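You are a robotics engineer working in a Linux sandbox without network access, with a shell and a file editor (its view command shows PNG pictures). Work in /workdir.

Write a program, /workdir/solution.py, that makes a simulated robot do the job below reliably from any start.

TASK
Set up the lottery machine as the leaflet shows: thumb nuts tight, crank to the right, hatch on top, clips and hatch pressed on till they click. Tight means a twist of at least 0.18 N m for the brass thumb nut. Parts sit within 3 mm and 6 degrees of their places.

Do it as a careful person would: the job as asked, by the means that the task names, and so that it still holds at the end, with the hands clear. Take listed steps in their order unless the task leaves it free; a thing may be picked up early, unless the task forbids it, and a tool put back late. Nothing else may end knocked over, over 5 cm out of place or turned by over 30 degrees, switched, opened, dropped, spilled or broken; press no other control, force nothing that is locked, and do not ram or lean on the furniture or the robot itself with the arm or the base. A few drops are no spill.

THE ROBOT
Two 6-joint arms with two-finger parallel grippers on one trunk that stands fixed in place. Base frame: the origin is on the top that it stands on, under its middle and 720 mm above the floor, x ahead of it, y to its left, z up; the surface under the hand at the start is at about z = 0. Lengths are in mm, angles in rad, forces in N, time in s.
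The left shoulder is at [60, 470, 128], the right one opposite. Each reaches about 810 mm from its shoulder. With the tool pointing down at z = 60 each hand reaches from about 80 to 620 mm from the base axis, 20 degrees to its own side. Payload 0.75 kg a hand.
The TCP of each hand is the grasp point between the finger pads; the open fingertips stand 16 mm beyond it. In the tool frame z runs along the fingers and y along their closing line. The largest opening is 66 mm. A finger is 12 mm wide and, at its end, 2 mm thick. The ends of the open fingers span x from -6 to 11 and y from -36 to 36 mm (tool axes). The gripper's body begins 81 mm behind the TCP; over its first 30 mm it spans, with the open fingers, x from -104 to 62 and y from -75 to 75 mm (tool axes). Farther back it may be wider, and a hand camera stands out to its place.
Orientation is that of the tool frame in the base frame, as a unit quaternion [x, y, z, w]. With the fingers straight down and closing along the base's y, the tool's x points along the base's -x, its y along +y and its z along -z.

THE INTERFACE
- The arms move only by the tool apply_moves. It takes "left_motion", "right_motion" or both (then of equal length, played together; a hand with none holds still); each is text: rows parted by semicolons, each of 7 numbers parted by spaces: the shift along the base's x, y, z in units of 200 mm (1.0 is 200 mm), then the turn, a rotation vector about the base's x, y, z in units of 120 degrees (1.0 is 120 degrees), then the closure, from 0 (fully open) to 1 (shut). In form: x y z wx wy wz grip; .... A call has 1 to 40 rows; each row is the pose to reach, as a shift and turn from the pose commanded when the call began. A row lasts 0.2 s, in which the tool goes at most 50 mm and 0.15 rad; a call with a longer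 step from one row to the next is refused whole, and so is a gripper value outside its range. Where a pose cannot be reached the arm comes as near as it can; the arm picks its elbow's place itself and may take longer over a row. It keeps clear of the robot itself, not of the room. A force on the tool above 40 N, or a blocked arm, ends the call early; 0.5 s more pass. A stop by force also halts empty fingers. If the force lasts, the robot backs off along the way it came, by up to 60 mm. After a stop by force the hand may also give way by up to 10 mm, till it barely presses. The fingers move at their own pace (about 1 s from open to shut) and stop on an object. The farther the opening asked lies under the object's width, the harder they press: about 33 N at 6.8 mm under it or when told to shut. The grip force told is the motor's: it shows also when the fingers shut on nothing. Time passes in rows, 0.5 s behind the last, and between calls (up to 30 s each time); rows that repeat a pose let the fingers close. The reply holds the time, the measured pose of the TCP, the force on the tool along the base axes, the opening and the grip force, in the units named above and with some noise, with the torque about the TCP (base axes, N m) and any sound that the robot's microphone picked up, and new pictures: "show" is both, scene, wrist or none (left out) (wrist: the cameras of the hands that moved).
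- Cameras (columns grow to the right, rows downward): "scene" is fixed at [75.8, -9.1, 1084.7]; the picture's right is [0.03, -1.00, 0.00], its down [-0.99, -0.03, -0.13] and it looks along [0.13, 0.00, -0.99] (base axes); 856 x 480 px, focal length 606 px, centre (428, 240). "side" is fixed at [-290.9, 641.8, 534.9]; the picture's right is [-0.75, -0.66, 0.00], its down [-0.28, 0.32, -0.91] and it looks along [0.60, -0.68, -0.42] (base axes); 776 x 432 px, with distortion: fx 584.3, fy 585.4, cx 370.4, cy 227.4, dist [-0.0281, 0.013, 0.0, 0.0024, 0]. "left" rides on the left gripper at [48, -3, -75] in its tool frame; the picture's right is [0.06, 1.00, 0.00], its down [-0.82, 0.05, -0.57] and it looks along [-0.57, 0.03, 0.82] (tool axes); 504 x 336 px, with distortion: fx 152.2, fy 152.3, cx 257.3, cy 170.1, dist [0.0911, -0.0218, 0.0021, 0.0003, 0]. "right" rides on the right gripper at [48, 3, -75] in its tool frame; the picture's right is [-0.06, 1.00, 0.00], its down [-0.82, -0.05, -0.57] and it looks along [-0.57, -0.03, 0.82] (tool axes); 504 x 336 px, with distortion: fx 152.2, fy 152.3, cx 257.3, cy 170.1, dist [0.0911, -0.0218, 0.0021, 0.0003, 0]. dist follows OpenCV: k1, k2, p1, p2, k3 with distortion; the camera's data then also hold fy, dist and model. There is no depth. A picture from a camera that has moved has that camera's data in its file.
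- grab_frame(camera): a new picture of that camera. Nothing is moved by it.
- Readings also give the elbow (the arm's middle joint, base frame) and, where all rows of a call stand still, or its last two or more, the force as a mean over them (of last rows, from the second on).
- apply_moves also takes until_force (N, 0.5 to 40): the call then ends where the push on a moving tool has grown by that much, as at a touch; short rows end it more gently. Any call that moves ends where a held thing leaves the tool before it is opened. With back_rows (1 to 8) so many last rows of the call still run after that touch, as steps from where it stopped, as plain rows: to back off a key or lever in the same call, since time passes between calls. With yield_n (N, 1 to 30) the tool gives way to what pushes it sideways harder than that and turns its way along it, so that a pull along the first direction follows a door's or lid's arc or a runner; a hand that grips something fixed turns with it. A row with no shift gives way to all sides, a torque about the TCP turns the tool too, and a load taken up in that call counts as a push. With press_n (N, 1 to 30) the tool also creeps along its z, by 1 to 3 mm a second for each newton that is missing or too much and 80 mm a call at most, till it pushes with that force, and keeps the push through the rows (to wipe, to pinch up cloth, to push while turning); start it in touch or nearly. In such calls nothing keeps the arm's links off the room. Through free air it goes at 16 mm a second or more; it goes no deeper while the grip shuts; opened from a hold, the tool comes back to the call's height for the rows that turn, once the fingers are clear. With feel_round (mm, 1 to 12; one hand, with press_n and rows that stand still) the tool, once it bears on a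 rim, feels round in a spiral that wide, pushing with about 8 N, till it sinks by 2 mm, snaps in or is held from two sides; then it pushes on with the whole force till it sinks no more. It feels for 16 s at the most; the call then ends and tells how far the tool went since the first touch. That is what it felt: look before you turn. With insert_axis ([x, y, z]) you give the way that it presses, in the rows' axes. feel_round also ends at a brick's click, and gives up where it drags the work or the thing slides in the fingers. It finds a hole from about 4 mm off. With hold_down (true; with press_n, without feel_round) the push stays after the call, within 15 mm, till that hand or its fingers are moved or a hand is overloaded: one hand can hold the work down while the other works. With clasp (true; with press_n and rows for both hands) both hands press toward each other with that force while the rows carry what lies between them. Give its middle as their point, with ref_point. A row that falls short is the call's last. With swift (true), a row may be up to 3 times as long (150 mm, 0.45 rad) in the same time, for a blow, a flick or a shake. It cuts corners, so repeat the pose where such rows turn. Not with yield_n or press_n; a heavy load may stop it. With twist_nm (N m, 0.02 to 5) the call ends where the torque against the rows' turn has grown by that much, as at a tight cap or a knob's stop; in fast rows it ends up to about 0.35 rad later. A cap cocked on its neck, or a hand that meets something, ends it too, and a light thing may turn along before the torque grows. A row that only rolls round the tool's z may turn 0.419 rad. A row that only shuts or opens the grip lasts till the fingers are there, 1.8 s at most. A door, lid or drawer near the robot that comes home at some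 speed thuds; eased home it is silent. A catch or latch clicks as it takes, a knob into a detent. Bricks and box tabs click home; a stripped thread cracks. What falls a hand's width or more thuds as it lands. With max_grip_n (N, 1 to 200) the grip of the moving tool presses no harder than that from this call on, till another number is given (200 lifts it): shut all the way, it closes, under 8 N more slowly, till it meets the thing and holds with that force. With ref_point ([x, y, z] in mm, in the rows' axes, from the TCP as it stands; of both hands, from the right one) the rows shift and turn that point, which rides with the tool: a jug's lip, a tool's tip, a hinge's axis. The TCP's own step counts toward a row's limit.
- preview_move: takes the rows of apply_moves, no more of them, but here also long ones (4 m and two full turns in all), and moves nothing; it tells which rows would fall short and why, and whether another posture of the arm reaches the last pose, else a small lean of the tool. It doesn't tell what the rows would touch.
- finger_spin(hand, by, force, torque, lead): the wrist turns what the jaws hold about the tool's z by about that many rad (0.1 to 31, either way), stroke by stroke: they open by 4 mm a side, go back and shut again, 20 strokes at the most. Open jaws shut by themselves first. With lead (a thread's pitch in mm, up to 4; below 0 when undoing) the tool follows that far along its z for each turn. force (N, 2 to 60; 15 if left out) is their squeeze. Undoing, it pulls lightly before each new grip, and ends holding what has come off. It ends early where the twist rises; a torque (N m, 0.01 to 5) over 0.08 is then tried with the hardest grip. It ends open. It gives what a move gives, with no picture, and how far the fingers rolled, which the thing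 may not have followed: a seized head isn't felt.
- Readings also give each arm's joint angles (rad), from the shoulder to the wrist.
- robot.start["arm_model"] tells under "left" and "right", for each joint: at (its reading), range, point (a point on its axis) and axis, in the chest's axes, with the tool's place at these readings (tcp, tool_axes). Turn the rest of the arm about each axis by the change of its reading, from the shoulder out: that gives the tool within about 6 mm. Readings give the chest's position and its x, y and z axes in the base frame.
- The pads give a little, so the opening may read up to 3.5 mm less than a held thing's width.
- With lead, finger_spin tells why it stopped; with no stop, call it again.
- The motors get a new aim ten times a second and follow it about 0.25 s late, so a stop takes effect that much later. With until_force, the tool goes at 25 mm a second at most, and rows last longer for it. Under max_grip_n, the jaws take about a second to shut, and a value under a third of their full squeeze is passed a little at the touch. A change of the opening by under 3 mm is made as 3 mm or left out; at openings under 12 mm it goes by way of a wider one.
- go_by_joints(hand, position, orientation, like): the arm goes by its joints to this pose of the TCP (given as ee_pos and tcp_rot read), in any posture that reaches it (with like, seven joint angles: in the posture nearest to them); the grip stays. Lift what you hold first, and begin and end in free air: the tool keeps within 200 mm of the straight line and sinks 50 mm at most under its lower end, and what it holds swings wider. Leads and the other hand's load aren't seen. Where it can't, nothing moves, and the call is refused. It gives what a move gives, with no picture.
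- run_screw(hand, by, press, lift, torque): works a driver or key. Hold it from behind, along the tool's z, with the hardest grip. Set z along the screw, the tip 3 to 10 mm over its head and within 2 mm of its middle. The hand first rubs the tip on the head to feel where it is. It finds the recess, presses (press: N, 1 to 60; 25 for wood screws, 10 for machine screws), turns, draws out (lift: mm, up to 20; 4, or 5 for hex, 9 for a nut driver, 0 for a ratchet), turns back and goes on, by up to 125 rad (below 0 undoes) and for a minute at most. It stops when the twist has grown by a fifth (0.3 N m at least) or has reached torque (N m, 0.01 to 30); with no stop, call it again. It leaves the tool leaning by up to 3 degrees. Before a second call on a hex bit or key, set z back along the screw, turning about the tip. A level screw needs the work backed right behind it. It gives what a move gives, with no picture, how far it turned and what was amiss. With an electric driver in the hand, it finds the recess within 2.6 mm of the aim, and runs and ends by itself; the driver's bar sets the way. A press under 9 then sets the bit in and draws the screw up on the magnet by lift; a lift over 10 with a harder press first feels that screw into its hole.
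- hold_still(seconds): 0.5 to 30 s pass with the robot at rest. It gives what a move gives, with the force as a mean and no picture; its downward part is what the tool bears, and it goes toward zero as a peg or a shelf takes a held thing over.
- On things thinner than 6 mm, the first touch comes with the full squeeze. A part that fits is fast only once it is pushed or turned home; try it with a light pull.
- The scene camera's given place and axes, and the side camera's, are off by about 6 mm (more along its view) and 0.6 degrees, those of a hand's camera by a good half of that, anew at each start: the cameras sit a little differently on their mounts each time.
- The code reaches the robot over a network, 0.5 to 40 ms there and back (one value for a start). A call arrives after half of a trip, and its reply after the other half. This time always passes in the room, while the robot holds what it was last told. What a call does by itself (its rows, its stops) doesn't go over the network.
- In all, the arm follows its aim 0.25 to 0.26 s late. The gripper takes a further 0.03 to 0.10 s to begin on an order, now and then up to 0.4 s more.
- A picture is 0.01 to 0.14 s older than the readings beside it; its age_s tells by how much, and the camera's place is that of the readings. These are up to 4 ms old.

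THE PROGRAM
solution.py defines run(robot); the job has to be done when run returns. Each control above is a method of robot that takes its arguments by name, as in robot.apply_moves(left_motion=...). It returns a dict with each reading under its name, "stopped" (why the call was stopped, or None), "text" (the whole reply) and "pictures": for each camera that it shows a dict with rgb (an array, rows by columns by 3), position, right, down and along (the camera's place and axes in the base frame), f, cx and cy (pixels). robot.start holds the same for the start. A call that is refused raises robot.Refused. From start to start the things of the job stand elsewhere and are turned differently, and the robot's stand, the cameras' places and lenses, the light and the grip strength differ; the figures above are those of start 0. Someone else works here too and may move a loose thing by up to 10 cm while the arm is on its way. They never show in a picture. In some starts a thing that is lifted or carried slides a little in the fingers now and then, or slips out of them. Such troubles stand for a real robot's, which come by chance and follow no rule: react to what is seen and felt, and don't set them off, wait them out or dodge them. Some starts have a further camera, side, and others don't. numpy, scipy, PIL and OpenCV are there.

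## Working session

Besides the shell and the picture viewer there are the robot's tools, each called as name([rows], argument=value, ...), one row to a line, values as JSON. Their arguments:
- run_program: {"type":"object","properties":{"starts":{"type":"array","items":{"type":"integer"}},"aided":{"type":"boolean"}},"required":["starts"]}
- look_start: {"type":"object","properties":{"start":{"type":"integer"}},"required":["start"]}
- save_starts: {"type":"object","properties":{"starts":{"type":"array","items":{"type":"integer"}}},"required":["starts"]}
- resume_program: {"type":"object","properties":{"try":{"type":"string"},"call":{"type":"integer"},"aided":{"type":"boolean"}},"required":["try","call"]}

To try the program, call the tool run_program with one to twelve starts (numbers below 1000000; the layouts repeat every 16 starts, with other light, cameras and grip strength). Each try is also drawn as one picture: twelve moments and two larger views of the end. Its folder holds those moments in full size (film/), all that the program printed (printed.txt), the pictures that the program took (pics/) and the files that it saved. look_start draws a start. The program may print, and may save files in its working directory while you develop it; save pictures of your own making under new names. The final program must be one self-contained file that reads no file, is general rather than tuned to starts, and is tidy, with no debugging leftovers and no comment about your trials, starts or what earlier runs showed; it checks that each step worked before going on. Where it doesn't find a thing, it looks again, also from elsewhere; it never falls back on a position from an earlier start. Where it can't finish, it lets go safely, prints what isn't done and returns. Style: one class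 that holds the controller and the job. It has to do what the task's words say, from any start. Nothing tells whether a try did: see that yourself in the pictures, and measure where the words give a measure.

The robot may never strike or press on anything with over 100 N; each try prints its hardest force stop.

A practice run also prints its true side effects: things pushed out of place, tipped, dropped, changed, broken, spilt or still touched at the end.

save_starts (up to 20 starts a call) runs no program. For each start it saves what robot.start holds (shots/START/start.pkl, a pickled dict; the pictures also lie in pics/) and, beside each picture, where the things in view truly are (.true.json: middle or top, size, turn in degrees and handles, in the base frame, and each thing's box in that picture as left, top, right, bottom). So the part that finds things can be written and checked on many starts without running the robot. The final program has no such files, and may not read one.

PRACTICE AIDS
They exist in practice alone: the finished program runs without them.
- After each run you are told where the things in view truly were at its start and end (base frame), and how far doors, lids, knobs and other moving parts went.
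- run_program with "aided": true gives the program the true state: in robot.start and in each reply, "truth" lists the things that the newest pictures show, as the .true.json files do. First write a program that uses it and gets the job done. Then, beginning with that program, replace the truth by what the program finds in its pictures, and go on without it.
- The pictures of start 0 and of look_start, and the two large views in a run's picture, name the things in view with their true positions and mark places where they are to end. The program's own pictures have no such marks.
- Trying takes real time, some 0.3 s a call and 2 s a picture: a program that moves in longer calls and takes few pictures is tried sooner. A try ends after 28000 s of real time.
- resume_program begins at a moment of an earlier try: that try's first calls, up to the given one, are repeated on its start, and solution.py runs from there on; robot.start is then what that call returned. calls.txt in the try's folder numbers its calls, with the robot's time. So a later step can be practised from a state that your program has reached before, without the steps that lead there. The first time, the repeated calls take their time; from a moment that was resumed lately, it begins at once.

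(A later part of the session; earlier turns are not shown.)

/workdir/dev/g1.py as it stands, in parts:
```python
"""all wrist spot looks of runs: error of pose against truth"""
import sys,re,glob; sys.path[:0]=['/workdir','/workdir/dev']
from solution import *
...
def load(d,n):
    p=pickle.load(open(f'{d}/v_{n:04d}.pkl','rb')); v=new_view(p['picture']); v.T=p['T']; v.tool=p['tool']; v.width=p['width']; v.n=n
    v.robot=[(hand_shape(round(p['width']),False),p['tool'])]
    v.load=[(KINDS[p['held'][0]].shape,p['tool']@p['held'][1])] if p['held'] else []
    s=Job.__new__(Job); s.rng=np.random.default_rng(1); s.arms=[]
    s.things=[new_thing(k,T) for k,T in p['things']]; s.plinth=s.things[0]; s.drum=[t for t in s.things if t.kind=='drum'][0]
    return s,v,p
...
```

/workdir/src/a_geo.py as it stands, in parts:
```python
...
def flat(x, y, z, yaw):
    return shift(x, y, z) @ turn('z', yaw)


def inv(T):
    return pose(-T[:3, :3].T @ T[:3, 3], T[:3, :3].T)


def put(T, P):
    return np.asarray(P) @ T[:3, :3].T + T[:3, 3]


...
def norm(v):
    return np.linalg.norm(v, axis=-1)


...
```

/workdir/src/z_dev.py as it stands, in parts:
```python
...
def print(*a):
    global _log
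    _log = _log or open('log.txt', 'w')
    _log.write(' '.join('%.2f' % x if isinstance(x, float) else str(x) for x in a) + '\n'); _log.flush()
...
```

```bash
cd /workdir/runs/031_start69; ls | grep -v '^v_\|^o_\|^state' ; sed -n '457,463p' calls.txt | cut -c1-300; cat printed.txt | head
```

```text
calls.txt
film
film.png
log.txt
pics
printed.txt
solution.py
457 1012.0 s apply_moves
458 1013.1 s apply_moves
459 1014.1 s apply_moves
460 1015.0 s apply_moves
461 1016.0 s apply_moves
462 1016.9 s apply_moves
463 1017.9 s apply_moves
```

```bash
cd /workdir; dev/lg 031_start70 'plan upright' 'upright done' | head -70
```

```text
 plan upright [378. 50. 0. 0. -0. 90.] right lean 20 cost 0.8 final 0.5s
 spot 39 upright q 0.00 by [0. 0. 0. 0. 0. 0.]
upright: the upright is not where it was
 RECOVER upright 39
 recovered 43 
 plan upright [378. 50. 0. 0. -0. 90.] right lean 20 cost 0.8 final 0.5s
 spot 46 upright q 0.00 by [0. 0. 0. 0. 0. 0.]
upright: the upright is not where it was
 RECOVER upright 46
 recovered 50 
 plan upright [378. 50. 0. 0. -0. 90.] right lean 20 cost 0.8 final 0.4s
 spot 53 upright q 0.00 by [0. 0. 0. 0. 0. 0.]
upright: the upright is not where it was
 RECOVER upright 53
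 recovered 57 
 plan upright [378. 50. 0. 0. -0. 90.] right lean 20 cost 0.8 final 0.4s
 spot 60 upright q 0.00 by [0. 0. 0. 0. 0. 0.]
upright: the upright is not where it was
 RECOVER upright 60
 recovered 64 
 plan upright [378. 50. 0. 0. -0. 90.] right lean 20 cost 0.8 final 0.4s
 spot 67 upright q 0.00 by [0. 0. 0. 0. 0. 0.]
upright: the upright is not where it was
 RECOVER upright 67
 recovered 71 
 plan upright [378. 50. 0. 0. -0. 90.] right lean 20 cost 0.8 final 0.3s
 spot 74 upright q 0.00 by [0. 0. 0. 0. 0. 0.]
upright: the upright is not where it was
 RECOVER upright 74
 recovered 78 
 plan upright [378. 50. 0. 0. -0. 90.] right lean 20 cost 0.8 final 0.3s
 spot 81 upright q 0.00 by [0. 0. 0. 0. 0. 0.]
upright: the upright is not where it was
 RECOVER upright 81
 recovered 85 
 plan upright [378. 50. 0. 0. -0. 90.] right lean 20 cost 0.8 final 0.3s
 spot 88 upright q 0.32 by [-2.9 1.7 8. -0.2 0.1 0.5]
 see 93 upright* score 0.49 n 178 change [-0.3 0.3 0. -0.1 -0.1 0. ]
 see 95 upright* score 0.72 n 178 change [ 0.3 -0.1 -0.8 -0.1 -0. 0.1]
 see 95 plinth score 0.70 n 268 change [-0.2 -0.8 0.2 -0. -0.2 -0.1]
 see 100 upright* score 0.72 n 177 change [ 0.1 -0.1 -0.2 -0.1 -0. 0. ]
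 see 100 plinth score 0.72 n 283 change [ 0.2 -0.2 0.1 -0. -0.2 0.1]
 down 105 [ 0.6 0.5 14.3] F [2.5 2.8 0.1] w 35.4
 down 106 [0.4 0.5 7.4] F [-0.6 0.5 -1.4] w 35.4
 down 107 [ 0.9 -1. 1.2] F [-0.3 0.8 -1.1] w 35.4
 down 108 [ 1.5 -0.9 1.4] F [3.7 3. 5.2] w 35.4
 see 111 plinth score 0.68 n 327 change [-0.6 0.3 0.2 0. -0.1 -0. ]
 see 111 upright score 0.68 n 146 change [-1.3 0.4 0.3 0.6 0.4 -0.1]
 SITS upright [ 0.3 -0.5 1.7 0.4 0.1 -0.1] 
== upright done at call 111, t=387.1, cpu=156
 plan upright [ 375. -366. -0. 0. 0. -90.] right lean 0 cost 0.2 final 0.3s
 spot 115 upright q 0.40 by [-23.3 19.3 8. -0.3 0.1 -0.4]
 spot 117 upright q 0.40 by [-0.3 -0.2 0.1 0. -0.2 -0.1]
 see 122 upright* score 0.41 n 239 change [ 0.1 -0.7 -0.4 0.2 0. 0.3]
 see 124 upright* score 0.53 n 240 change [ 0.8 -0.1 -1.5 -0. -0.5 -0.1]
 see 124 plinth score 0.69 n 447 change [ 0.4 1.1 0.3 0.1 -0.1 0. ]
 see 126 upright* score 0.53 n 235 change [-0. -0.2 -0.1 -0.1 0. -0.1]
 see 126 plinth score 0.70 n 451 change [-0.3 0.2 0.2 0. -0.1 -0.1]
 down 131 [ 0.6 -0.2 13.6] F [ 0. -0.6 -2. ] w 35.4
 down 132 [ 0.9 -0.2 5.7] F [-2.3 -1.5 -2.7] w 35.4
 down 133 [-0.3 0.4 1. ] F [0.6 0.9 0.2] w 35.4
 down 134 [-0.6 0.8 0.7] F [0.4 0.4 3.6] w 35.4
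 see 137 plinth score 0.65 n 512 change [ 0.1 -0. 0.1 0.1 -0. -0. ]
 see 137 upright score 0.59 n 218 change [ 0.1 0. -0.2 -0.3 0. -0. ]
 SITS upright [-0.5 0.8 0.6 -0. 0.4 -0.1] 
== upright done at call 137, t=441.7, cpu=171
```

```bash
cd /workdir/tmp; python3 ../dev/g1.py upright sign dish bell drum | awk '{print}' | sed -E 's/ +/ /g' | sort -k3,3 -s | cut -c1-100 | awk '{k=$3; c[k]++; print}' | sed -E 's/err \[ ?[-0-9.]+ +[-0-9.]+ /dz /; s/\]//; s/floor /f/' 
```

```text
65 797 bell f8 dz 0.8 tilt 0 score 0.75 cover 0.86 n 88 lean 40 
65 800 bell f8 dz 0.2 tilt 0 score 0.78 cover 0.85 n 87 lean 40 
65 803 bell f8 dz 0.6 tilt 0 score 0.75 cover 0.86 n 87 lean 40 
67 740 bell f8 dz -0.3 tilt 0 score 0.80 cover 0.78 n 71 lean 20 
67 742 bell f8 dz -0.4 tilt 0 score 0.79 cover 0.79 n 70 lean 20 
71 737 bell f0 dz 0.2 tilt 0 score 0.65 cover 0.81 n 56 lean 10 
72 653 bell f8 dz 0.4 tilt 0 score 0.78 cover 0.86 n 88 lean 40 
78 807 bell f8 dz -0.2 tilt 0 score 0.75 cover 0.80 n 60 lean 10 
65 399 dish f8 dz 0.3 tilt 0 score 0.61 cover 0.94 n 176 lean 11 
65 401 dish f8 dz 0.1 tilt 0 score 0.61 cover 0.94 n 176 lean 10 
66 389 dish f8 dz 0.9 tilt 0 score 0.67 cover 0.94 n 176 lean 11 
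66 391 dish f8 dz 0.7 tilt 0 score 0.72 cover 0.94 n 176 lean 10 
67 498 dish f8 dz 0.8 tilt 0 score 0.77 cover 0.93 n 177 lean 10 
67 500 dish f8 dz 0.9 tilt 0 score 0.79 cover 0.93 n 176 lean 10 
68 453 dish f8 dz 0.4 tilt 0 score 0.65 cover 0.93 n 176 lean 10 
69 365 dish f8 dz 0.9 tilt 0 score 0.72 cover 0.94 n 176 lean 10 
69 367 dish f8 dz 0.8 tilt 0 score 0.73 cover 0.94 n 176 lean 10 
70 398 dish f8 dz 1.4 tilt 0 score 0.68 cover 0.93 n 176 lean 10 
70 400 dish f8 dz 1.2 tilt 0 score 0.70 cover 0.93 n 176 lean 10 
71 414 dish f8 dz 0.8 tilt 0 score 0.73 cover 0.94 n 176 lean 1 
72 396 dish f8 dz 0.8 tilt 0 score 0.64 cover 0.94 n 176 lean 10 
74 379 dish f8 dz 0.4 tilt 0 score 0.69 cover 0.94 n 176 lean 10 
77 332 dish f8 dz 0.3 tilt 0 score 0.71 cover 0.93 n 176 lean 10 
78 458 dish f8 dz 0.3 tilt 0 score 0.69 cover 0.93 n 176 lean 10 
79 663 dish f8 dz 0.2 tilt 0 score 0.61 cover 0.93 n 176 lean 10 
79 665 dish f8 dz -0.  tilt 0 score 0.57 cover 0.93 n 176 lean 10 
65 424 drum f8 dz 0.4 tilt 0 score 0.61 cover 0.91 n 248 lean 0 
65 449 drum f8 dz -0.3 tilt 0 score 0.67 cover 0.85 n 191 lean 40 
66 413 drum f8 dz -0.5 tilt 0 score 0.65 cover 0.91 n 237 lean 0 
66 434 drum f8 dz -0.3 tilt 0 score 0.70 cover 0.90 n 208 lean 60 
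67 526 drum f8 dz -1.9 tilt 0 score 0.77 cover 0.87 n 182 lean 49 
67 528 drum f8 dz -1.6 tilt 0 score 0.78 cover 0.88 n 189 lean 50 
68 476 drum f8 dz 0.8 tilt 0 score 0.51 cover 0.91 n 237 lean 0 
68 478 drum f8 dz 0.7 tilt 0 score 0.51 cover 0.91 n 248 lean 0 
68 499 drum f8 dz 1.8 tilt 0 score 0.57 cover 0.89 n 245 lean 70 
69 393 drum f8 dz -1.2 tilt 0 score 0.75 cover 0.87 n 180 lean 50 
70 422 drum f8 dz -0.4 tilt 0 score 0.74 cover 0.90 n 232 lean 0 
70 446 drum f8 dz -1.5 tilt 0 score 0.59 cover 0.93 n 247 lean 10 
71 441 drum f8 dz -0.1 tilt 0 score 0.72 cover 0.92 n 234 lean 9 
72 419 drum f8 dz -0.4 tilt 0 score 0.64 cover 0.91 n 241 lean 0 
72 443 drum f8 dz -0.7 tilt 0 score 0.62 cover 0.87 n 172 lean 50 
74 406 drum f8 dz -0.6 tilt 0 score 0.65 cover 0.95 n 229 lean 20 
77 365 drum f8 dz -0.7 tilt 0 score 0.73 cover 0.91 n 235 lean 0 
77 367 drum f8 dz -0.6 tilt 0 score 0.75 cover 0.90 n 247 lean 0 
77 390 drum f8 dz -1.1 tilt 0 score 0.69 cover 0.91 n 220 lean 60 
78 488 drum f8 dz -1.1 tilt 0 score 0.77 cover 0.88 n 180 lean 50 
79 688 drum f8 dz -0.8 tilt 0 score 0.59 cover 0.91 n 231 lean 0 
65 654 sign f8 dz -0.1 tilt 0 score 0.45 cover 0.60 n 91 lean 20 
65 656 sign f8 dz -0.1 tilt 0 score 0.45 cover 0.64 n 98 lean 20 
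65 696 sign f22 dz 7.9 tilt 0 score 0.69 cover 0.50 n 99 lean 20 BAD
65 762 sign f22 dz -0.1 tilt 0 score 0.58 cover 0.63 n 83 lean 17 
65 764 sign f22 dz 0.6 tilt 1 score 0.53 cover 0.56 n 80 lean 20 
66 585 sign f8 dz -0.  tilt 0 score 0.58 cover 0.62 n 92 lean 20 
67 711 sign f8 dz -0.1 tilt 0 score 0.65 cover 0.64 n 88 lean 20 
69 599 sign f8 dz 0.1 tilt 0 score 0.56 cover 0.67 n 91 lean 20 
69 601 sign f8 dz -8.1 tilt 0 score 0.65 cover 0.70 n 87 lean 20 BAD
71 701 sign f8 dz 0.1 tilt 0 score 0.57 cover 0.52 n 104 lean 30 
72 605 sign f8 dz -7.8 tilt 0 score 0.42 cover 0.55 n 145 lean 20 BAD
72 612 sign f8 dz 0.4 tilt 4 score 0.52 cover 0.55 n 98 lean 20 
78 737 sign f8 dz -7.9 tilt 0 score 0.52 cover 0.58 n 92 lean 20 BAD
65 41 upright f8 dz 0.3 tilt 0 score 0.45 cover 0.74 n 234 lean 20 
65 68 upright f8 dz -0.5 tilt 0 score 0.51 cover 0.78 n 222 lean 0 
66 49 upright f8 dz 0.  tilt 0 score 0.51 cover 0.69 n 240 lean 20 
66 76 upright f8 dz -0.1 tilt 0 score 0.59 cover 0.75 n 227 lean 0 
67 39 upright f8 dz -0.5 tilt 0 score 0.46 cover 0.68 n 219 lean 20 
67 72 upright f8 dz -0.3 tilt 0 score 0.61 cover 0.64 n 217 lean 0 
68 58 upright f8 dz 1.  tilt 0 score 0.45 cover 0.65 n 238 lean 19 
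68 60 upright f8 dz 0.8 tilt 0 score 0.42 cover 0.66 n 235 lean 20 
68 87 upright f8 dz -0.6 tilt 0 score 0.58 cover 0.78 n 225 lean 0 
69 40 upright f8 dz -0.5 tilt 0 score 0.55 cover 0.79 n 239 lean 20 
69 42 upright f8 dz -0.5 tilt 0 score 0.53 cover 0.78 n 240 lean 20 
69 70 upright f8 dz 0.  tilt 0 score 0.57 cover 0.74 n 220 lean 0 
70 39 upright f8 dz -0.  tilt 0 score 0.38 cover 0.63 n 149 lean 20 
70 46 upright f8 dz 0.1 tilt 0 score 0.37 cover 0.63 n 148 lean 20 
70 53 upright f8 dz -0.  tilt 0 score 0.39 cover 0.64 n 147 lean 20 
70 60 upright f8 dz 0.1 tilt 0 score 0.39 cover 0.64 n 149 lean 20 
70 67 upright f8 dz -0.1 tilt 0 score 0.38 cover 0.63 n 150 lean 20 
70 74 upright f8 dz -0.  tilt 0 score 0.39 cover 0.63 n 150 lean 20 
70 81 upright f8 dz 0.1 tilt 0 score 0.38 cover 0.65 n 150 lean 20 
70 88 upright f8 dz -0.  tilt 0 score 0.43 cover 0.65 n 148 lean 20 
70 115 upright f8 dz -0.2 tilt 0 score 0.25 cover 0.18 n 227 lean 0 
70 117 upright f8 dz 0.1 tilt 0 score 0.51 cover 0.69 n 219 lean 0 
71 40 upright f8 dz 0.1 tilt 0 score 0.54 cover 0.74 n 220 lean 0 
71 86 upright f8 dz -0.2 tilt 0 score 0.66 cover 0.80 n 255 lean 10 
72 39 upright f8 dz 0.3 tilt 0 score 0.54 cover 0.76 n 241 lean 20 
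72 105 upright f8 dz -0.  tilt 0 score 0.53 cover 0.74 n 223 lean 0 
74 40 upright f8 dz 0.2 tilt 0 score 0.48 cover 0.58 n 258 lean 10 
74 42 upright f8 dz 0.3 tilt 0 score 0.46 cover 0.60 n 246 lean 10 
74 79 upright f8 dz -0.6 tilt 0 score 0.62 cover 0.64 n 261 lean 10 
77 41 upright f8 dz -0.3 tilt 0 score 0.58 cover 0.64 n 238 lean 20 
77 69 upright f8 dz -0.4 tilt 0 score 0.56 cover 0.76 n 227 lean 0 
78 50 upright f8 dz -0.4 tilt 0 score 0.50 cover 0.73 n 226 lean 0 
78 78 upright f8 dz 0.3 tilt 0 score 0.43 cover 0.66 n 170 lean 40 
79 41 upright f8 dz 0.1 tilt 0 score 0.51 cover 0.68 n 148 lean 20 
79 63 upright f8 dz -0.4 tilt 0 score 0.59 cover 0.75 n 224 lean 0 
```

```bash
cd /workdir; for r in 69 72 78 65; do echo "-- $r"; dev/lg 031_start$r 'plan sign' 'sign done' | grep -v 'plinth score' | head -32; done
```

```text
-- 69
 plan sign [ 394. -418. 0. -0. 0. 91.] right lean 20 cost 1.4 final 0.3s
 spot 599 sign q 0.41 by [-2.1 9.9 0.1 0.1 -0.2 0.5]
 spot 601 sign q 0.52 by [-0.2 0.8 -0.2 0.1 -0. -0.4]
 see 606 sign* score 0.62 n 96 change [ 1.3 -1.1 -2.8 -0.1 0.1 -0.1]
 see 608 sign* score 0.51 n 96 change [ 0.1 -0.1 -0.1 0.1 -0. 0.3]
 see 613 sign* score 0.54 n 96 change [ 0. -0.1 -0.5 0.1 -0. 0.1]
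 see 618 sign* score 0.55 n 96 change [ 0. 0. -0.2 -0. -0. 0. ]
 see 623 sign* score 0.58 n 96 change [ 0. -0. -0.1 0. -0. 0. ]
 down 624 [ 1.9 -1.9 17.7] F [-1.3 -2.7 -2.8] w 6.9
 down 625 [-2.2 -0.4 16.5] F [-1.8 -2.3 1. ] w 6.9
 see 627 sign* score 0.59 n 99 change [-0.3 -0. 0.5 0.1 2.2 0.1]
 see 632 sign* score 0.54 n 97 change [-0. -0. 0.2 0.1 -0.5 -0. ]
 see 637 sign* score 0.55 n 98 change [ 0. 0.1 -0.2 -0.1 -0. 0. ]
 see 640 sign* score 0.52 n 97 change [ 0. -0. 0.2 0.1 -0. -0. ]
 down 641 [-0.3 -0.5 19.1] F [2.3 6.4 2.5] w 6.9
 down 642 [-1.9 -0.3 13.2] F [ 1.4 2.7 -0.1] w 6.9
 down 643 [-2.1 -0.7 5.5] F [ 0.2 2.5 -0.2] w 6.9
 down 644 [-1.5 0.5 -2. ] F [1.3 4.2 0.3] w 6.9
 see 647 sign score 0.68 n 84 change [ 0.2 -1.4 1.4 -0.8 -0.3 0.4]
 SITS sign [-1.7 1.8 -0.6 1. 0.5 0.4] 
== sign done at call 647, t=1387.3, cpu=114
-- 72
 plan sign [ 388. -401. 0. 0. 0. 90.] right lean 20 cost 1.3 final 0.4s
 spot 605 sign q 0.00 by [0. 0. 0. 0. 0. 0.]
sign: the sign is not where it was
 RECOVER sign 605
 recovered 609 
 plan sign [ 388. -401. 0. 0. 0. 90.] right lean 20 cost 1.3 final 0.3s
 spot 612 sign q 0.34 by [ 3.1 4.6 8.4 4. -1.6 -0.4]
 see 617 sign* score 0.54 n 142 change [-0.9 0.1 0.1 -0.7 3.5 0.2]
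 see 619 sign* score 0.59 n 144 change [-0.1 0.1 -0.8 0.2 0.2 -0.2]
 see 624 sign* score 0.59 n 145 change [ 0. 0. 0.1 0. 0.1 -0.1]
 see 629 sign* score 0.61 n 145 change [ 0.2 0. -0.1 0. 0.2 -0. ]
 see 634 sign* score 0.59 n 145 change [-0.2 0. -0.1 0. -0.5 -0. ]
 see 639 sign* score 0.58 n 144 change [ 0. 0. -0. 0. 0. -0.1]
 down 642 [-1.3 0.2 17.5] F [ 0. 0.5 -1.4] w 6.8
 down 643 [-0.7 0.8 11.5] F [-0.1 0.2 0.4] w 6.8
 down 644 [-0.9 0.3 3.9] F [-0.2 -0.1 -2. ] w 6.8
 down 645 [-1.3 0.7 -0.4] F [-1.6 -2.9 -1.4] w 6.8
 see 648 sign score 0.53 n 137 change [-0.2 0.7 0. 0.4 0. 0.2]
 SITS sign [-1.1 -0. -0.4 -0.3 0.3 0.4] 
== sign done at call 648, t=1279.8, cpu=110
-- 78
 plan sign [ 377. -403. -0. 0. 0. 90.] right lean 20 cost 1.3 final 0.2s
 spot 737 sign q 0.35 by [-1.5 6.6 0.1 0. -0.1 0.1]
 see 743 sign* score 0.58 n 96 change [ 5.5 0.8 -2.3 0.2 2. -0.3]
 see 745 sign* score 0.56 n 96 change [ 2.8 0.2 -7.9 -0.3 0.6 0. ]
 see 749 sign* score 0.51 n 95 change [-0.4 -0. -0.8 0. -0.8 0. ]
 see 754 sign* score 0.55 n 95 change [ 0.3 -0.1 -0.4 0.2 0.1 -0.1]
 down 759 [-1.9 -1.6 24.9] F [-1.6 -3.6 1.6] w 6.8
 see 761 sign* score 0.50 n 95 change [-0.4 0.2 -0.1 -0.1 0.1 -0.2]
 see 766 sign* score 0.54 n 95 change [-0.3 -0. -0.2 -0.1 -0.4 0.1]
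 see 768 sign* score 0.52 n 95 change [ 0.1 -0. 0.2 -0. 0.3 0. ]
 down 769 [-0.8 -1.3 24.5] F [3. 8.6 8. ] w 6.8
 see 771 sign* score 0.50 n 96 change [-0.1 0.2 -0.2 -0.1 0.4 -0.1]
 see 776 sign* score 0.51 n 95 change [-0.2 -0.2 0.1 0.3 -0.3 0. ]
 down 781 [-1.7 -2.8 24.7] F [3.7 7.3 9. ] w 7.0
 see 783 sign* score 0.51 n 97 change [ 0.2 -0. -0.5 0.4 1. -0.2]
 see 788 sign* score 0.54 n 96 change [-1.7 0.1 0.7 -0.5 -1.8 -0.1]
 see 791 sign* score 0.56 n 96 change [-0.1 -0. 0.3 -0.1 0.1 0.1]
 down 796 [ 0.9 2.4 17.8] F [-3. -6.4 -5.3] w 7.0
 down 797 [ 0.6 2.1 11.1] F [1.9 3.9 0.6] w 6.8
 down 798 [0.9 2.1 4.6] F [-0.8 -3.2 -3.5] w 6.8
 down 799 [0.4 0.2 1. ] F [2.1 4.8 3.8] w 6.8
 see 802 sign score 0.61 n 83 change [ 0.6 -1.6 -1.4 -1. 0.3 1. ]
 SITS sign [-0.2 1.8 -0.4 0.7 -0.2 1. ] 
== sign done at call 802, t=1605.0, cpu=154
-- 65
 plan sign [ 390. -397. 0. -0. -0. 91.] right lean 20 cost 1.4 final 0.3s
 spot 654 sign q 0.31 by [-2.3 2.8 7.9 -0. -0.1 -0.8]
 spot 656 sign q 0.33 by [-0.2 -0.2 -0.1 0. 0.2 -0.3]
 see 661 sign* score 0.46 n 108 change [-0.3 0.3 0.1 0.1 -0.1 0.1]
 see 663 sign* score 0.50 n 110 change [-0. 0.1 -0.1 -0.2 -0.2 0. ]
 see 668 sign* score 0.51 n 109 change [-0. -0.1 0.2 0.2 0.2 -0.1]
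 see 673 sign* score 0.52 n 109 change [-0.1 0.1 0.4 -0.3 0.1 0.2]
 see 678 sign* score 0.50 n 108 change [ 0. -0.1 -0.2 0.3 -0.1 -0. ]
 down 683 [ 0.4 -0.4 17.2] F [-0.2 -0.9 -3.1] w 7.0
 down 684 [ 0.3 -0.2 10.9] F [-0.3 1. -2.1] w 7.0
 down 685 [ 1.2 -0.6 3.9] F [-1.3 -2.8 -1.7] w 7.0
 down 686 [-1.5 1.5 0.5] F [1.7 4.3 3.9] w 7.0
 see 689 sign score 0.58 n 90 change [-0.5 0.5 -9.8 0.3 2.3 0.1]
 SITS NOT sign [-1. 1.1 -9.3 0. -1.9 0.1] 
sign: the sign does not sit in its place
 RECOVER sign 689
 spot 693 sign q 0.43 by [-3.7 -3.2 17. 1.6 -0.1 0.1]
 recovered 693 
 plan sign [236. 24. 30. 0. 0. 92.] left lean 20 cost 1.5 final 0.4s
 spot 696 sign q 0.41 by [ 1.5 3. -0.1 0. -0.2 0.1]
 see 703 sign* score 0.61 n 95 change [ 0.5 -0.1 2.7 -0.4 -1.1 0.5]
 see 705 sign* score 0.66 n 95 change [-0.4 0.1 1.6 0.1 0.2 0.2]
 see 710 sign* score 0.68 n 94 change [-0.1 0. 0.3 -0. -0.2 0.1]
 see 715 sign* score 0.66 n 95 change [-0. 0. 0.2 -0. 0.1 0. ]
 see 720 sign* score 0.69 n 94 change [ 0. -0. 0. -0.3 -0.1 0.1]
 down 725 [ 0.5 0.6 19.3] F [-2.3 6.8 -4.9] w 7.0
 down 726 [ 0.4 0.4 11.9] F [-1.5 3.2 -3.6] w 7.0
 down 727 [1.5 0.7 2.9] F [ 4.9 -9.7 2.3] w 7.0
 down 728 [2.5 0.5 3.1] F [-2.5 6.3 -1.1] w 7.0
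 see 730 sign* score 0.70 n 96 change [-0.1 0. 0.2 -0.1 0.7 0. ]
 see 733 sign* score 0.69 n 96 change [-0. 0. 0.2 0.1 0.1 0. ]
 down 734 [ 0.2 0.2 19.2] F [-2.1 3.6 -3.3] w 7.0
```

```bash
cd /workdir; grep -n '^==' runs/031_start79/log.txt | head -5; dev/lg 031_start79 'plan nut' 'RECOVER nut' | grep -v 'plinth score' | head -60; grep -E 'down' runs/031_start79/log.txt | sed -n '30,50p' | cut -c1-80
```

```text
16:== survey done at call 38, t=121.5, cpu=28
31:== upright done at call 59, t=170.2, cpu=40
46:== upright done at call 81, t=210.3, cpu=44
286:== nut done at call 501, t=946.9, cpu=71
424:== nut done at call 659, t=1205.6, cpu=75
 plan nut [240. 30. -0. 0. -0. 0.] right lean 0 cost 2.5 final 0.2s
 spot 84 nut q 0.51 by [-1.1 1.4 8.2 0. 0. -0. ]
 spot 86 nut q 0.58 by [ 0.3 -0.5 -0.1 -0. 0. 0. ]
 spot 89 nut q 0.57 by [-0.6 0.1 0.2 -0. 0. -0. ]
 see 96 nut* score 0.75 n 66 change [ 0.5 -0.1 -1.5 0.1 -0.1 0. ]
 see 99 nut* score 0.57 n 65 change [-0.2 -0.1 0.1 0. 0.5 -0. ]
 see 103 nut* score 0.53 n 65 change [-0. 0. 0.2 0. -0.1 -0. ]
 down 107 [-0.9 0.1 11.9] F [-0.3 0.3 8.2] w 25.8
 see 109 nut* score 0.54 n 65 change [ 0. 0. -0.1 0. -0.1 -0. ]
 see 114 nut* score 0.57 n 66 change [-0. 0. 0.2 0. 0. -0. ]
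 down 119 [-1.1 -0.2 11.9] F [-1.7 -1.6 7.2] w 25.8
 see 121 nut* score 0.50 n 66 change [ 0. 0. -0.2 -0. -0.2 -0. ]
 see 126 nut* score 0.57 n 65 change [ 0. -0.1 0.1 -0. 0.4 0. ]
 down 127 [-0.4 -0.2 11.9] F [-3.4 -4.8 5.8] w 25.8
 see 129 nut* score 0.53 n 65 change [ 0. -0. -0.1 -0. -0. 0. ]
 see 134 nut* score 0.54 n 65 change [-0. 0. 0. 0. -0. -0.]
 down 136 [-1.3 1.8 12.4] F [1.2 3.8 9.4] w 25.8
 see 138 nut* score 0.51 n 67 change [ 0. 0. -0.1 -0. 0. -0. ]
 see 141 nut* score 0.55 n 66 change [-0.1 -0. 0.1 0. -0.1 0. ]
 down 146 [-3.6 0.4 11.1] F [-0.6 -0.1 4.5] w 25.6
 see 148 nut* score 0.49 n 65 change [-0.1 0. -0.3 0. -8.4 0. ]
 down 153 [-7.6 2. 21.6] F [-2.9 1.5 18.4] w 25.6
 see 155 nut* score 0.54 n 65 change [-0.2 -0. 0.2 0. -0.5 0. ]
 see 160 nut* score 0.56 n 64 change [-0. -0. 0.1 0. -0.2 0. ]
 see 165 nut* score 0.59 n 64 change [ 0. -0. -0. 0. -0.2 0. ]
 see 170 nut* score 0.54 n 64 change [-0.1 0. 0.1 0. -0. 0. ]
 see 175 nut* score 0.56 n 64 change [ 0. -0. -0.1 0. 0.2 0. ]
 call 180 stopped: stopped in row 8 (right hand): the force on the tool passed its limit at 44 N (the readings are from after the stop); the commanded
 call 180 ['stopped in row 8 (right hand): the force on the tool passed its limit at 44 N (the readings are from after the stop); the commanded pose i
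nut: the right hand was stopped
 RECOVER nut 180
 plan nut [239. 33. 9. 0. 0. -30.] right lean 0 cost 5.0 final 0.1s
 spot 202 nut q 0.53 by [-0.1 -1.2 -1.1 -0.3 0.1 -0. ]
 spot 204 nut q 0.57 by [ 0.2 -0. -0.1 0. 0. 0. ]
 spot 207 nut q 0.57 by [-0.5 -0.1 0.3 0. 0. 0. ]
 spot 210 nut q 0.57 by [ 0.7 -0. -0.2 -0. -0. -0. ]
 see 217 nut* score 0.69 n 54 change [ 0.1 -0.4 -1.6 -0. -0.3 -0. ]
 see 219 nut* score 0.60 n 54 change [ 0.1 -0. -0.3 -0. 0.1 -0. ]
 see 224 nut* score 0.56 n 54 change [-0. -0. 0. -0. 0. -0.]
 down 227 [-0.1 0.1 11.7] F [-3.5 -5.1 3.9] w 24.3
 see 229 nut* score 0.52 n 54 change [-0.1 -0. 0.1 -0. -0.1 -0. ]
 see 233 nut* score 0.57 n 54 change [-0. 0. 0.1 -0. 0.1 0. ]
 down 234 [ 0.4 1. 11.7] F [1.8 1.5 7.7] w 24.3
 see 236 nut* score 0.53 n 54 change [ 0. -0. -0.1 -0. -0.1 -0. ]
 see 241 nut* score 0.58 n 54 change [-0. -0. 0.1 -0. 0. -0. ]
 down 246 [ 0.3 0.9 12. ] F [-3.9 -4.5 5.6] w 24.3
 see 248 nut* score 0.58 n 54 change [-0. 0. 0. -0. 0. 0.]
 see 253 nut* score 0.57 n 54 change [-0. 0. 0. -0. -0. 0.]
 down 258 [-1.3 1.6 11.8] F [0.3 1.4 6.3] w 24.3
 see 260 nut* score 0.53 n 54 change [ 0. -0. -0.2 -0. -0.2 -0. ]
 see 264 nut* score 0.57 n 54 change [-0. 0. 0.1 -0. 0.1 0. ]
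 down 265 [-2.3 0.9 12.2] F [1.3 1. 9.8] w 24.3
 see 267 nut* score 0.60 n 54 change [-0. 0. -0.1 -0. -0.3 0. ]
 see 272 nut* score 0.55 n 54 change [ 0. -0. 0.1 0. 0.1 -0. ]
 down 273 [ 0.4 1.6 12.1] F [2.1 2.8 9. ] w 24.3
 see 275 nut* score 0.53 n 54 change [-0. 0. -0. 0. -0.1 0. ]
 see 278 nut* score 0.56 n 54 change [ 0. 0. -0. -0. 0.1 -0. ]
 down 279 [-1.8 1.2 12.2] F [-2.4 -4.4 5.9] w 24.3
nut: the nut does not go in
 RECOVER nut 280
   down 518 [ 0.9 -0.7  8.9] F [0.  0.3 6.6] w 25.3
   down 680 [-0.2 -0.   1. ] F [1.9 3.2 1.1] w 50.9
   down 681 [-0.5  0.1  0.9] F [-0.8 -2.9  5.5] w 50.9
   down 730 [-0.6  0.7 20.5] F [-3.1 -3.8  3.8] w 51.7
   down 741 [ 0.3 -0.3 10.3] F [ 2.2  3.4 -3. ] w 51.7
   down 742 [ 0.6 -0.1  4.6] F [ 2.3  2.8 -1.9] w 51.7
   down 743 [-0.1  0.5 -0. ] F [1.1 1.2 2.8] w 51.7
   down 853 [-1.1  0.1  0.7] F [-1.8  0.5 -1.8] w 43.9
   down 854 [-1.1  0.  -0.3] F [ 0.2 -1.  -0.9] w 43.9
   down 860 [-0.2  0.3 -1. ] F [-5.2  8.1 -6.8] w 43.9
   down 917 [ 1.1 -0.4 -0.1] F [-2.4 -0.8 -1.7] w 43.9
   down 918 [-0.5  0.2 -0.8] F [0.4 0.5 3.6] w 43.9
   down 929 [ 3.  -1.1 -2. ] F [-2.8 -1.5 -3.1] w 44.1
```

```bash
cd /workdir; cat > dev/g2.py <<'E'
"""held nut over its stud: believed against true offset"""
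import sys; sys.path[:0]=['/workdir','/workdir/dev']
from g1 import *
for d in sorted(glob.glob('/workdir/runs/'+sys.argv[1])):
    rows={}
    for f in sorted(glob.glob(d+'/v_*.pkl')):
        p=pickle.load(open(f,'rb'))
        if not p['held'] or p['held'][0]!='nut' or not p['truth']: continue
        P=p['things'][0][1]; N=put(inv(P)@p['tool']@p['held'][1],(0,0,8.5))
        if abs(abs(N[0])-86)>6 or abs(N[1]-40)>6: continue
        tr=p['truth']; side=np.sign(N[0])
        pl=[t for t in tr if 'plinth' in t['name']]; 
        nuts=[t for t in tr if 'nut' in t['name'] and t['centre'][2]>42]
        ups=[t for t in tr if 'upright' in t['name']]
        if not nuts or not ups: continue
        n=np.array(nuts[0]['centre']); u=min(ups,key=lambda t:norm(np.array(t['centre'])-n))
        T=flat(*u['centre'][:2],0,u['yaw']); t=put(inv(T),n)-(18,0,0)
        b=np.r_[(N[0]-86*side)*side,(N[1]-40)*side,N[2]]
        rows.setdefault((side,'R' if p['tool'][:3,3][1]<0 else 'L'),[]).append(t-b)
    for k,r in rows.items(): print(d[-2:],k[0],len(r),'true-believed',np.mean(r,0).round(1),np.std(r,0).round(1))
E
cd tmp; python3 ../dev/g2.py '031_*'
```

```text
65 -1.0 4 true-believed [ 0.3 -0.2  0.3] [0.3 0.2 0.2]
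65 1.0 3 true-believed [-0.1  0.2  0.1] [0.1 0.1 0.2]
66 -1.0 2 true-believed [-0.2 -0.4 -0. ] [0.  0.2 0.6]
66 1.0 2 true-believed [-0.6 -1.5 -0.3] [0.1 0.8 0.4]
67 -1.0 2 true-believed [ 0.3 -1.1  0.3] [0.1 0.6 0.4]
67 1.0 2 true-believed [-0.7 -0.2  0.3] [1.1 0.7 0. ]
68 -1.0 2 true-believed [ 0.1 -0.4  0. ] [0.1 0.1 0.4]
68 1.0 2 true-believed [ 0.  -0.2  0.4] [0.6 0.  0.8]
69 -1.0 3 true-believed [ 0.5 -0.9 -0.2] [0.3 0.5 0.7]
69 1.0 2 true-believed [ 0.2 -0.8 -0.1] [0.4 0.9 0.3]
70 -1.0 2 true-believed [ 0.1 -0.1 -0.6] [0.1 0.8 0.1]
70 1.0 4 true-believed [-0.1 -0.3  0.1] [0.4 1.2 0.2]
71 -1.0 9 true-believed [-0.2  0.3 -0.1] [0.3 0.3 0.2]
71 1.0 2 true-believed [ 0.3  0.  -0.1] [0.5 0.2 0.2]
72 -1.0 2 true-believed [ 0.8 -0.   0.3] [1.2 0.2 0.7]
72 1.0 2 true-believed [ 0.1 -1.4 -0.2] [0.3 1.3 0.1]
74 -1.0 4 true-believed [ 0.6  0.2 -0.1] [0.8 0.9 0.4]
74 1.0 2 true-believed [-0.3 -0.2 -0.1] [0.1 0.3 0. ]
77 -1.0 2 true-believed [-0.8 -0.7 -0.7] [0.3 0.1 0.1]
77 1.0 3 true-believed [ 0.5  0.3 -0.4] [0.8 0.3 0.1]
78 -1.0 3 true-believed [-0.  -0.5 -0.5] [0.3 0.4 0.6]
78 1.0 4 true-believed [-0.2 -0.5  0.1] [0.3 0.6 0.1]
79 -1.0 46 true-believed [0.3 0.2 0.4] [1.4 0.4 0.4]
79 1.0 2 true-believed [-0.3  0.2 -0.2] [0.1 0.1 0.4]
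```

```bash
cd /workdir; sed -i 's/^        rows.setdefault/        if len(sys.argv)>2: print(f[-8:-4],"bel",b.round(1),"true",t.round(1),"tilt",nuts[0]["tilt"],"bel tilt",six(inv(P)@p["tool"]@p["held"][1]@turn("z",-yaw_of(inv(P)@p["tool"]@p["held"][1])))[3:5].round(1))\n        rows.setdefault/' dev/g2.py; cd tmp; python3 ../dev/g2.py '031_start79' 1; grep -E 'down' ../runs/031_start79/log.txt | sed -n '22,31p' | cut -c1-80
```

```text
0099 bel [ 0.7 -0.8 66.7] true [-0.7  0.6 66. ] tilt 0 bel tilt [0.3 0.4]
0103 bel [-0.2 -0.3 53. ] true [-0.7  0.6 53. ] tilt 1 bel tilt [ 0.  -0.1]
0109 bel [-1.   1.2 54.2] true [-1.6  1.7 55. ] tilt 1 bel tilt [-0.3 -0.3]
0114 bel [-0.8  0.3 53. ] true [-0.7  0.6 53. ] tilt 1 bel tilt [ 0.1 -0.2]
0121 bel [-1.3  2.1 54.7] true [-1.5  2.7 55. ] tilt 1 bel tilt [-0.3 -0.2]
0126 bel [-0.7  1.2 53.8] true [-0.6  1.6 54. ] tilt 1 bel tilt [-0.1 -0. ]
0129 bel [-0.5  1.  55.1] true [-0.7  0.6 56. ] tilt 1 bel tilt [-0.  -0.1]
0134 bel [-0.8 -1.6 53.4] true [-1.  -1.4 53. ] tilt 1 bel tilt [ 0.1 -0.1]
0138 bel [-1.9  0.6 54.7] true [-1.7  0.7 55. ] tilt 1 bel tilt [-0.4 -0.3]
0141 bel [ 1.   0.  53.4] true [ 1.2  0.3 54. ] tilt 1 bel tilt [0.2 0. ]
0148 bel [ 1.4  1.  53.8] true [ 1.4  1.3 54. ] tilt 9 bel tilt [-0.  -0.1]
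0155 bel [ 1.8  0.2 58.4] true [ 6.3  0.6 59. ] tilt 1 bel tilt [0.3 0.5]
0160 bel [ 3.1 -0.8 58.7] true [ 7.3  0.5 59. ] tilt 1 bel tilt [0.4 0.6]
0165 bel [ 4.9 -1.3 59.4] true [ 8.2 -0.6 60. ] tilt 1 bel tilt [0.8 0.8]
0170 bel [ 3.5 -0.6 58.8] true [ 7.3  0.5 60. ] tilt 1 bel tilt [0.5 0.6]
0175 bel [ 3.7 -1.  59.1] true [ 8.2 -0.6 60. ] tilt 1 bel tilt [0.5 0.6]
0219 bel [ 0.8 -0.2 63.5] true [ 0.2  0.5 63. ] tilt 0 bel tilt [0.1 0.1]
0224 bel [-0.1  0.6 52.9] true [-0.7  0.6 53. ] tilt 1 bel tilt [-0.1 -0.1]
0229 bel [-0.5  0.6 56.1] true [-0.7  0.6 56. ] tilt 1 bel tilt [-0.2 -0.1]
0233 bel [-0.3  0.6 53.3] true [-0.7  0.6 54. ] tilt 1 bel tilt [-0.1 -0. ]
0236 bel [-0.5 -0.1 56. ] true [-0.7  0.6 56. ] tilt 1 bel tilt [0.2 0. ]
0241 bel [ 0.7 -0.  53.3] true [ 1.2  0.3 54. ] tilt 0 bel tilt [0.1 0.2]
0248 bel [ 1.1  2.  54.2] true [ 0.4  1.5 54. ] tilt 0 bel tilt [0.1 0.2]
0253 bel [ 0.5 -1.8 53.1] true [ 1.  -1.7 53. ] tilt 0 bel tilt [0.3 0.2]
0260 bel [-0.7 -0.1 56.1] true [-0.9 -0.4 57. ] tilt 1 bel tilt [-0.2 -0. ]
0264 bel [ 0.5  1.  53.6] true [ 0.4  1.5 54. ] tilt 1 bel tilt [-0.2 -0.3]
0267 bel [ 0.9  0.9 55.6] true [ 0.4  1.5 56. ] tilt 1 bel tilt [-0.1  0.1]
0272 bel [-1.4  0.  53.4] true [-1.7  0.7 54. ] tilt 1 bel tilt [-0.  -0.1]
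0275 bel [-0.8  0.6 56.7] true [-0.7  0.6 57. ] tilt 1 bel tilt [-0.1  0.2]
0278 bel [ 0.4 -0.6 53.5] true [ 0.1 -0.5 54. ] tilt 1 bel tilt [ 0.  -0.2]
0313 bel [-0.8  1.3 66. ] true [-0.7  0.6 66. ] tilt 0 bel tilt [-0.2  0.2]
0318 bel [ 0.4 -0.2 53.5] true [ 0.1 -0.5 54. ] tilt 1 bel tilt [-0. -0.]
0321 bel [ 2.  -0.8 54.2] true [ 2.1 -0.8 54. ] tilt 2 bel tilt [0.  0.2]
0326 bel [-0.  -0.1 53.2] true [ 0.1 -0.5 54. ] tilt 1 bel tilt [-0.2  0.1]
0329 bel [-0.2  1.  56.5] true [-0.7  0.6 57. ] tilt 1 bel tilt [-0.2  0. ]
0331 bel [-0.1  0.4 54. ] true [ 0.2  0.5 55. ] tilt 1 bel tilt [0.1 0. ]
0337 bel [-1.3  1.2 55.9] true [-1.6  1.7 56. ] tilt 1 bel tilt [-0. -0.]
0340 bel [-0.5 -1.  53.2] true [-0.9 -0.4 54. ] tilt 1 bel tilt [ 0.  -0.2]
0343 bel [ 1.1 -1.5 54.7] true [ 1.  -1.7 55. ] tilt 0 bel tilt [0.2 0.3]
0348 bel [ 0.7 -0.  54. ] true [ 1.2  0.3 54. ] tilt 1 bel tilt [ 0.1 -0.1]
0352 bel [ 0.5  0.3 56.3] true [ 0.2  0.5 57. ] tilt 1 bel tilt [0.1 0.1]
0355 bel [-0.9 -0.4 53.3] true [-0.9 -0.4 54. ] tilt 0 bel tilt [-0.  0.]
0358 bel [ 0.4  0.4 56. ] true [ 0.2  0.5 57. ] tilt 0 bel tilt [0.  0.2]
0361 bel [ 0.7 -0.5 53.9] true [ 1.1 -0.7 54. ] tilt 1 bel tilt [-0.  -0.1]
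0398 bel [ 0.9 -1.7 63.9] true [ 1.  -1.7 65. ] tilt 0 bel tilt [0.2 0.1]
0402 bel [ 0.9 -0.4 53.1] true [ 1.1 -0.7 53. ] tilt 0 bel tilt [0.1 0.2]
0514 bel [-0.2  1.3 61.8] true [-0.6  1.6 62. ] tilt 0 bel tilt [-0.   0.2]
0517 bel [ 0.3 -0.6 53.6] true [ 0.1 -0.5 53. ] tilt 0 bel tilt [-0.1  0.1]
79 -1.0 46 true-believed [0.3 0.2 0.4] [1.4 0.4 0.4]
79 1.0 2 true-believed [-0.3  0.2 -0.2] [0.1 0.1 0.4]
   down 319 [-0.4 -0.1 10.8] F [-2.7 -4.5  5.5] w 25.6
   down 327 [-0.8  0.5 11.6] F [3.5 5.  8.2] w 25.6
   down 335 [-0.9 -0.2 11.9] F [-1.1 -0.9  8.5] w 25.6
   down 341 [ 0.6  0.7 11.3] F [-1.2 -0.9  7.4] w 25.6
   down 350 [-2.6  0.1 11.5] F [-4.5 -5.8  5.7] w 25.5
   down 356 [-0.3  1.9 11.8] F [-0.7 -0.9  8.4] w 25.5
   down 362 [-2.8  2.7 11.7] F [2.1 3.7 7.9] w 25.5
   down 404 [0.4 0.3 9.9] F [-2.7 -4.6  3.4] w 25.3
   down 518 [ 0.9 -0.7  8.9] F [0.  0.3 6.6] w 25.3
   down 680 [-0.2 -0.   1. ] F [1.9 3.2 1.1] w 50.9
```

```bash
cd /workdir/runs; for r in 031_start* 028* 027*; do echo -n "${r: -2}: "; grep -E 'down .* w 2[3-6]' $r/log.txt | sed -E 's/.*down [0-9]+ (\[[^]]*\]).*/\1/; s/ +/ /g' | head -8 | tr '\n' ' '; echo; done; cd /workdir; dev/lg 031_start79 'down 404' 'TIGHT' | grep '^ nut' | head -5;  dev/lg 031_start77 'plan nut' 'TIGHT' | grep '^ nut' | head -12
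```

```text
65: [ 0.3 0.2 10. ] [ 1.8 -0.6 9.8] 
66: [0.4 0.1 9.7] [ 0.9 -0.5 8.7] 
67: [-0.6 -0. 8.2] [ 1.3 -0.1 8. ] 
68: [1.2 0.7 9.9] [ 0.5 -0.2 8.2] 
69: [0.1 0.5 9.4] [ 0.6 -0.6 8.4] 
70: [-0.4 0.3 9.3] [ 1.5 -1.8 11.9] [ 0.1 -0.5 9.4] 
71: [ 0.2 0. 11.5] [ 0.6 1.5 12.2] [ 1.1 0.2 12.1] [ 2. 2.2 11.8] [ 0.2 -0.4 8.3] [ 0.2 -0. 8.9] 
72: [0.7 0.8 9.6] [ 0.4 -0.2 8.3] 
74: [ 2.6 0.2 10.2] [ 0.3 -0.4 5.4] [ 0.7 -0.7 9.5] 
77: [ 0.2 -0.4 6.5] [0.2 0.2 8.6] 
78: [ 0.2 -0.1 8. ] [0.1 0.2 9.3] 
79: [-0.9 0.1 11.9] [-1.1 -0.2 11.9] [-0.4 -0.2 11.9] [-1.3 1.8 12.4] [-3.6 0.4 11.1] [-7.6 2. 21.6] [-0.1 0.1 11.7] [ 0.4 1. 11.7] 
48: [1.1 0.6 8. ] [ 0.1 -0.6 9. ] 
49: [ 0.3 -0.3 8.2] [0.5 0.2 9. ] 
54: 
t0: 
 nut 409 up 5.9 miss 0.4 [([305.0, -78.0, 44.0], -36.0)]
 nut 427 up 5.1 miss 0.9 [([305.0, -78.0, 44.0], 9.0)]
 nut 437 up 4.6 miss 0.2 [([305.0, -78.0, 43.0], 57.0)]
 nut 447 up 3.6 miss 0.5 [([304.0, -78.0, 42.0], 99.0)]
 nut 457 up 2.9 miss 0.9 [([304.0, -78.0, 41.0], 144.0)]
 nut 111 up 6.4 miss 1.1 [([333.0, 37.0, 44.0], -135.0)]
 nut 130 up 5.1 miss 1.0 [([333.0, 37.0, 44.0], -87.0)]
 nut 141 up 4.2 miss 0.6 [([333.0, 37.0, 43.0], -40.0)]
 nut 152 up 3.2 miss 0.3 [([333.0, 37.0, 42.0], 11.0)]
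 nut 162 up 2.6 miss 0.8 [([333.0, 36.0, 41.0], 68.0)]
 nut 173 up 2.2 miss 0.9 [([333.0, 36.0, 40.0], 136.0)]
 nut 184 up 1.2 miss 0.6 [([333.0, 37.0, 39.0], -173.0)]
 nut 194 up 0.7 miss 1.4 [([334.0, 36.0, 39.0], -1.0)]
 nut 240 up 6.1 miss 2.9 [([335.0, -136.0, 44.0], -97.0)]
 nut 257 up 5.3 miss 0.9 [([335.0, -136.0, 44.0], -41.0)]
 nut 266 up 4.4 miss 0.9 [([335.0, -136.0, 43.0], 5.0)]
 nut 278 up 3.5 miss 1.1 [([335.0, -136.0, 42.0], 49.0)]grep: 027_start0/log.txt: No such file or directory
```

```bash
cd /workdir; grep -n 'TIGHT\|not tight' runs/031_start*/log.txt | cut -c15-; awk '/nut done/{c++} c==0' runs/031_start67/log.txt | sed -n '/up 1\.[0-9] miss/,$p' | sed -E "s/\[\(.*$//; s/  +/ /g" | grep -v 'see ' | cut -c1-110 | head -90
```

```text
65/log.txt:149:  TIGHT running 0.13
65/log.txt:259:  not tight running 0.19
65/log.txt:285:  TIGHT running 0.19
66/log.txt:153:  not tight running 0.14
66/log.txt:172:  TIGHT running 0.14
66/log.txt:276:  TIGHT running 0.14
67/log.txt:170:  not tight running 0.13
67/log.txt:196:  not tight running 0.13
67/log.txt:210:  TIGHT running 0.13
67/log.txt:349:  not tight running 0.18
67/log.txt:367:  TIGHT running 0.18
68/log.txt:166:  not tight running 0.13
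68/log.txt:192:  not tight running 0.13
68/log.txt:215:  TIGHT running 0.13
68/log.txt:327:  TIGHT running 0.14
69/log.txt:163:  TIGHT running 0.15
69/log.txt:270:  TIGHT running 0.16
70/log.txt:197:  TIGHT running 0.16
70/log.txt:297:  TIGHT running 0.16
71/log.txt:194:  TIGHT running 0.18
71/log.txt:300:  TIGHT running 0.16
72/log.txt:169:  TIGHT running 0.14
72/log.txt:282:  TIGHT running 0.14
74/log.txt:170:  TIGHT running 0.15
74/log.txt:267:  TIGHT running 0.14
77/log.txt:143:  TIGHT running 0.16
77/log.txt:243:  TIGHT running 0.17
78/log.txt:160:  not tight running 0.13
78/log.txt:186:  TIGHT running 0.13
78/log.txt:314:  TIGHT running 0.14
79/log.txt:285:  TIGHT running 0.10
79/log.txt:395:  not tight running 0.15
79/log.txt:423:  TIGHT running 0.15
 nut 211 up 1.7 miss 0.6 
 roll 212 0 twist 0.13 [1.2 0.6 0.4] w 25.5 21.2
 roll 213 0 twist 0.12 [1.5 1.3 0.3] w 25.5 20.9
 roll 214 0 twist 0.11 [1.7 1.6 0.3] w 25.9 18.5
 nut 218 up 1.1 miss 0.9 
 roll 219 0 twist 0.38 [ 0.6 -0. 0.4] w 25.9 20.9
 nut 223 up 0.9 miss 0.7 
 roll 225 2.20 twist 0.10 [ 0.4 -0.5 0.8] w 25.9 25.2
 roll 226 2.20 twist 0.11 [ 0.4 -0.5 0.7] w 25.9 24.9
 roll 227 2.20 twist 0.16 [ 0.5 -0.4 0.7] w 25.9 25.2
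 roll 228 2.20 twist 0.13 [ 0.5 -0.6 0.7] w 25.9 24.9
 roll 229 2.20 twist 0.07 [ 0.6 -0.5 0.7] w 25.9 24.8
 roll 230 2.20 twist 0.12 [ 0.7 -0.6 0.7] w 25.9 24.9
 roll 231 2.20 twist 0.16 [ 0.7 -0.3 0.6] w 25.9 25.5
 roll 232 2.20 twist 0.15 [ 0.7 -0.4 0.6] w 25.9 25.3
 roll 233 2.20 twist 0.12 [ 0.8 -0.3 0.7] w 25.9 24.9
 roll 234 2.20 twist 0.13 [ 1. -0.4 0.6] w 25.9 25.2
 roll 235 2.20 twist 0.15 [ 1.1 -0.4 0.5] w 25.9 25.0
 roll 236 2.20 twist 0.14 [ 1.1 -0.4 0.6] w 25.9 25.1
 roll 237 2.20 twist 0.13 [ 1.2 -0.4 0.4] w 25.9 24.7
 roll 238 2.20 twist 0.13 [ 1.2 -0.4 0.4] w 25.9 24.7
 roll 239 2.20 twist 0.07 [ 1.3 -0.5 0.5] w 25.9 25.0
 roll 240 2.20 twist 0.11 [ 1.3 -0.5 0.4] w 25.9 25.4
 roll 241 2.20 twist 0.15 [ 1.4 -0.5 0.4] w 25.9 24.6
 roll 242 -1 twist -0.05 [0.9 0.2 0.5] w 33.9 0.0
 not tight running 0.13
 nut 245 up 0.5 miss 0.8 
 roll 246 0 twist 0.09 [5.6 2.9 1. ] w 24.5 12.7
 nut 251 up 0.3 miss 3.1 
 roll 253 2.20 twist 0.12 [ 0.3 2.5 -2. ] w 24.1 25.3
 roll 254 2.20 twist 0.12 [ 0.3 2.5 -2. ] w 24.1 25.5
 roll 255 2.20 twist 0.09 [ 0.5 2.4 -2. ] w 24.1 25.2
 roll 256 2.20 twist 0.11 [ 0.7 2.4 -2. ] w 24.1 25.3
 roll 257 2.20 twist 0.10 [ 0.8 2.3 -2. ] w 24.1 25.1
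 roll 258 2.20 twist 0.13 [ 1. 2.3 -2. ] w 24.1 25.4
 roll 259 2.20 twist 0.11 [ 1.1 2.3 -2. ] w 24.1 25.0
 roll 260 2.20 twist 0.13 [ 1.3 2.3 -2. ] w 24.1 24.8
 roll 261 2.20 twist 0.13 [ 1.5 2.2 -2. ] w 24.1 24.5
 roll 262 2.20 twist 0.10 [ 1.7 2.1 -2. ] w 24.1 25.0
 roll 263 2.20 twist 0.08 [ 1.9 2.1 -2. ] w 24.1 25.2
 roll 264 2.20 twist 0.12 [ 2. 2. -2.] w 24.1 25.0
 roll 265 2.20 twist 0.10 [ 2.1 1.9 -2. ] w 24.1 24.9
 roll 266 2.20 twist 0.12 [ 2.3 1.8 -2. ] w 24.1 25.6
 roll 267 2.20 twist 0.12 [ 2.4 1.7 -2. ] w 24.1 24.5
 roll 268 2.20 twist 0.17 [ 2.6 1.6 -2. ] w 24.1 24.4
 roll 269 2.20 twist 0.21 [ 2.8 1.6 -2. ] w 24.1 25.2
 roll 270 -1 twist -0.09 [ 2.2 0.9 -2.1] w 34.3 0.1
 not tight running 0.13
 nut 275 up 0.1 miss 1.7 
 roll 276 0 twist 0.20 [6.1 4.5 1.5] w 23.8 9.9
 nut 281 up 0.5 miss 2.1 
 roll 283 2.20 twist 0.35 [ 0.6 -0.9 0.1] w 24.1 25.2
 roll 284 0.70 twist 0.31 [ 0.6 -0.9 0. ] w 24.1 25.6
 roll 285 0.70 twist 0.37 [ 0.7 -0.9 0.1] w 24.1 24.9
 roll 286 0.70 twist 0.31 [ 0.7 -0.9 0. ] w 24.1 25.1
 roll 287 0.70 twist 0.41 [ 0.6 -0.8 0. ] w 24.1 24.8
 roll 288 -1 twist -0.10 [-0.5 -1.5 -0.2] w 34.3 0.1
 TIGHT running 0.13
```

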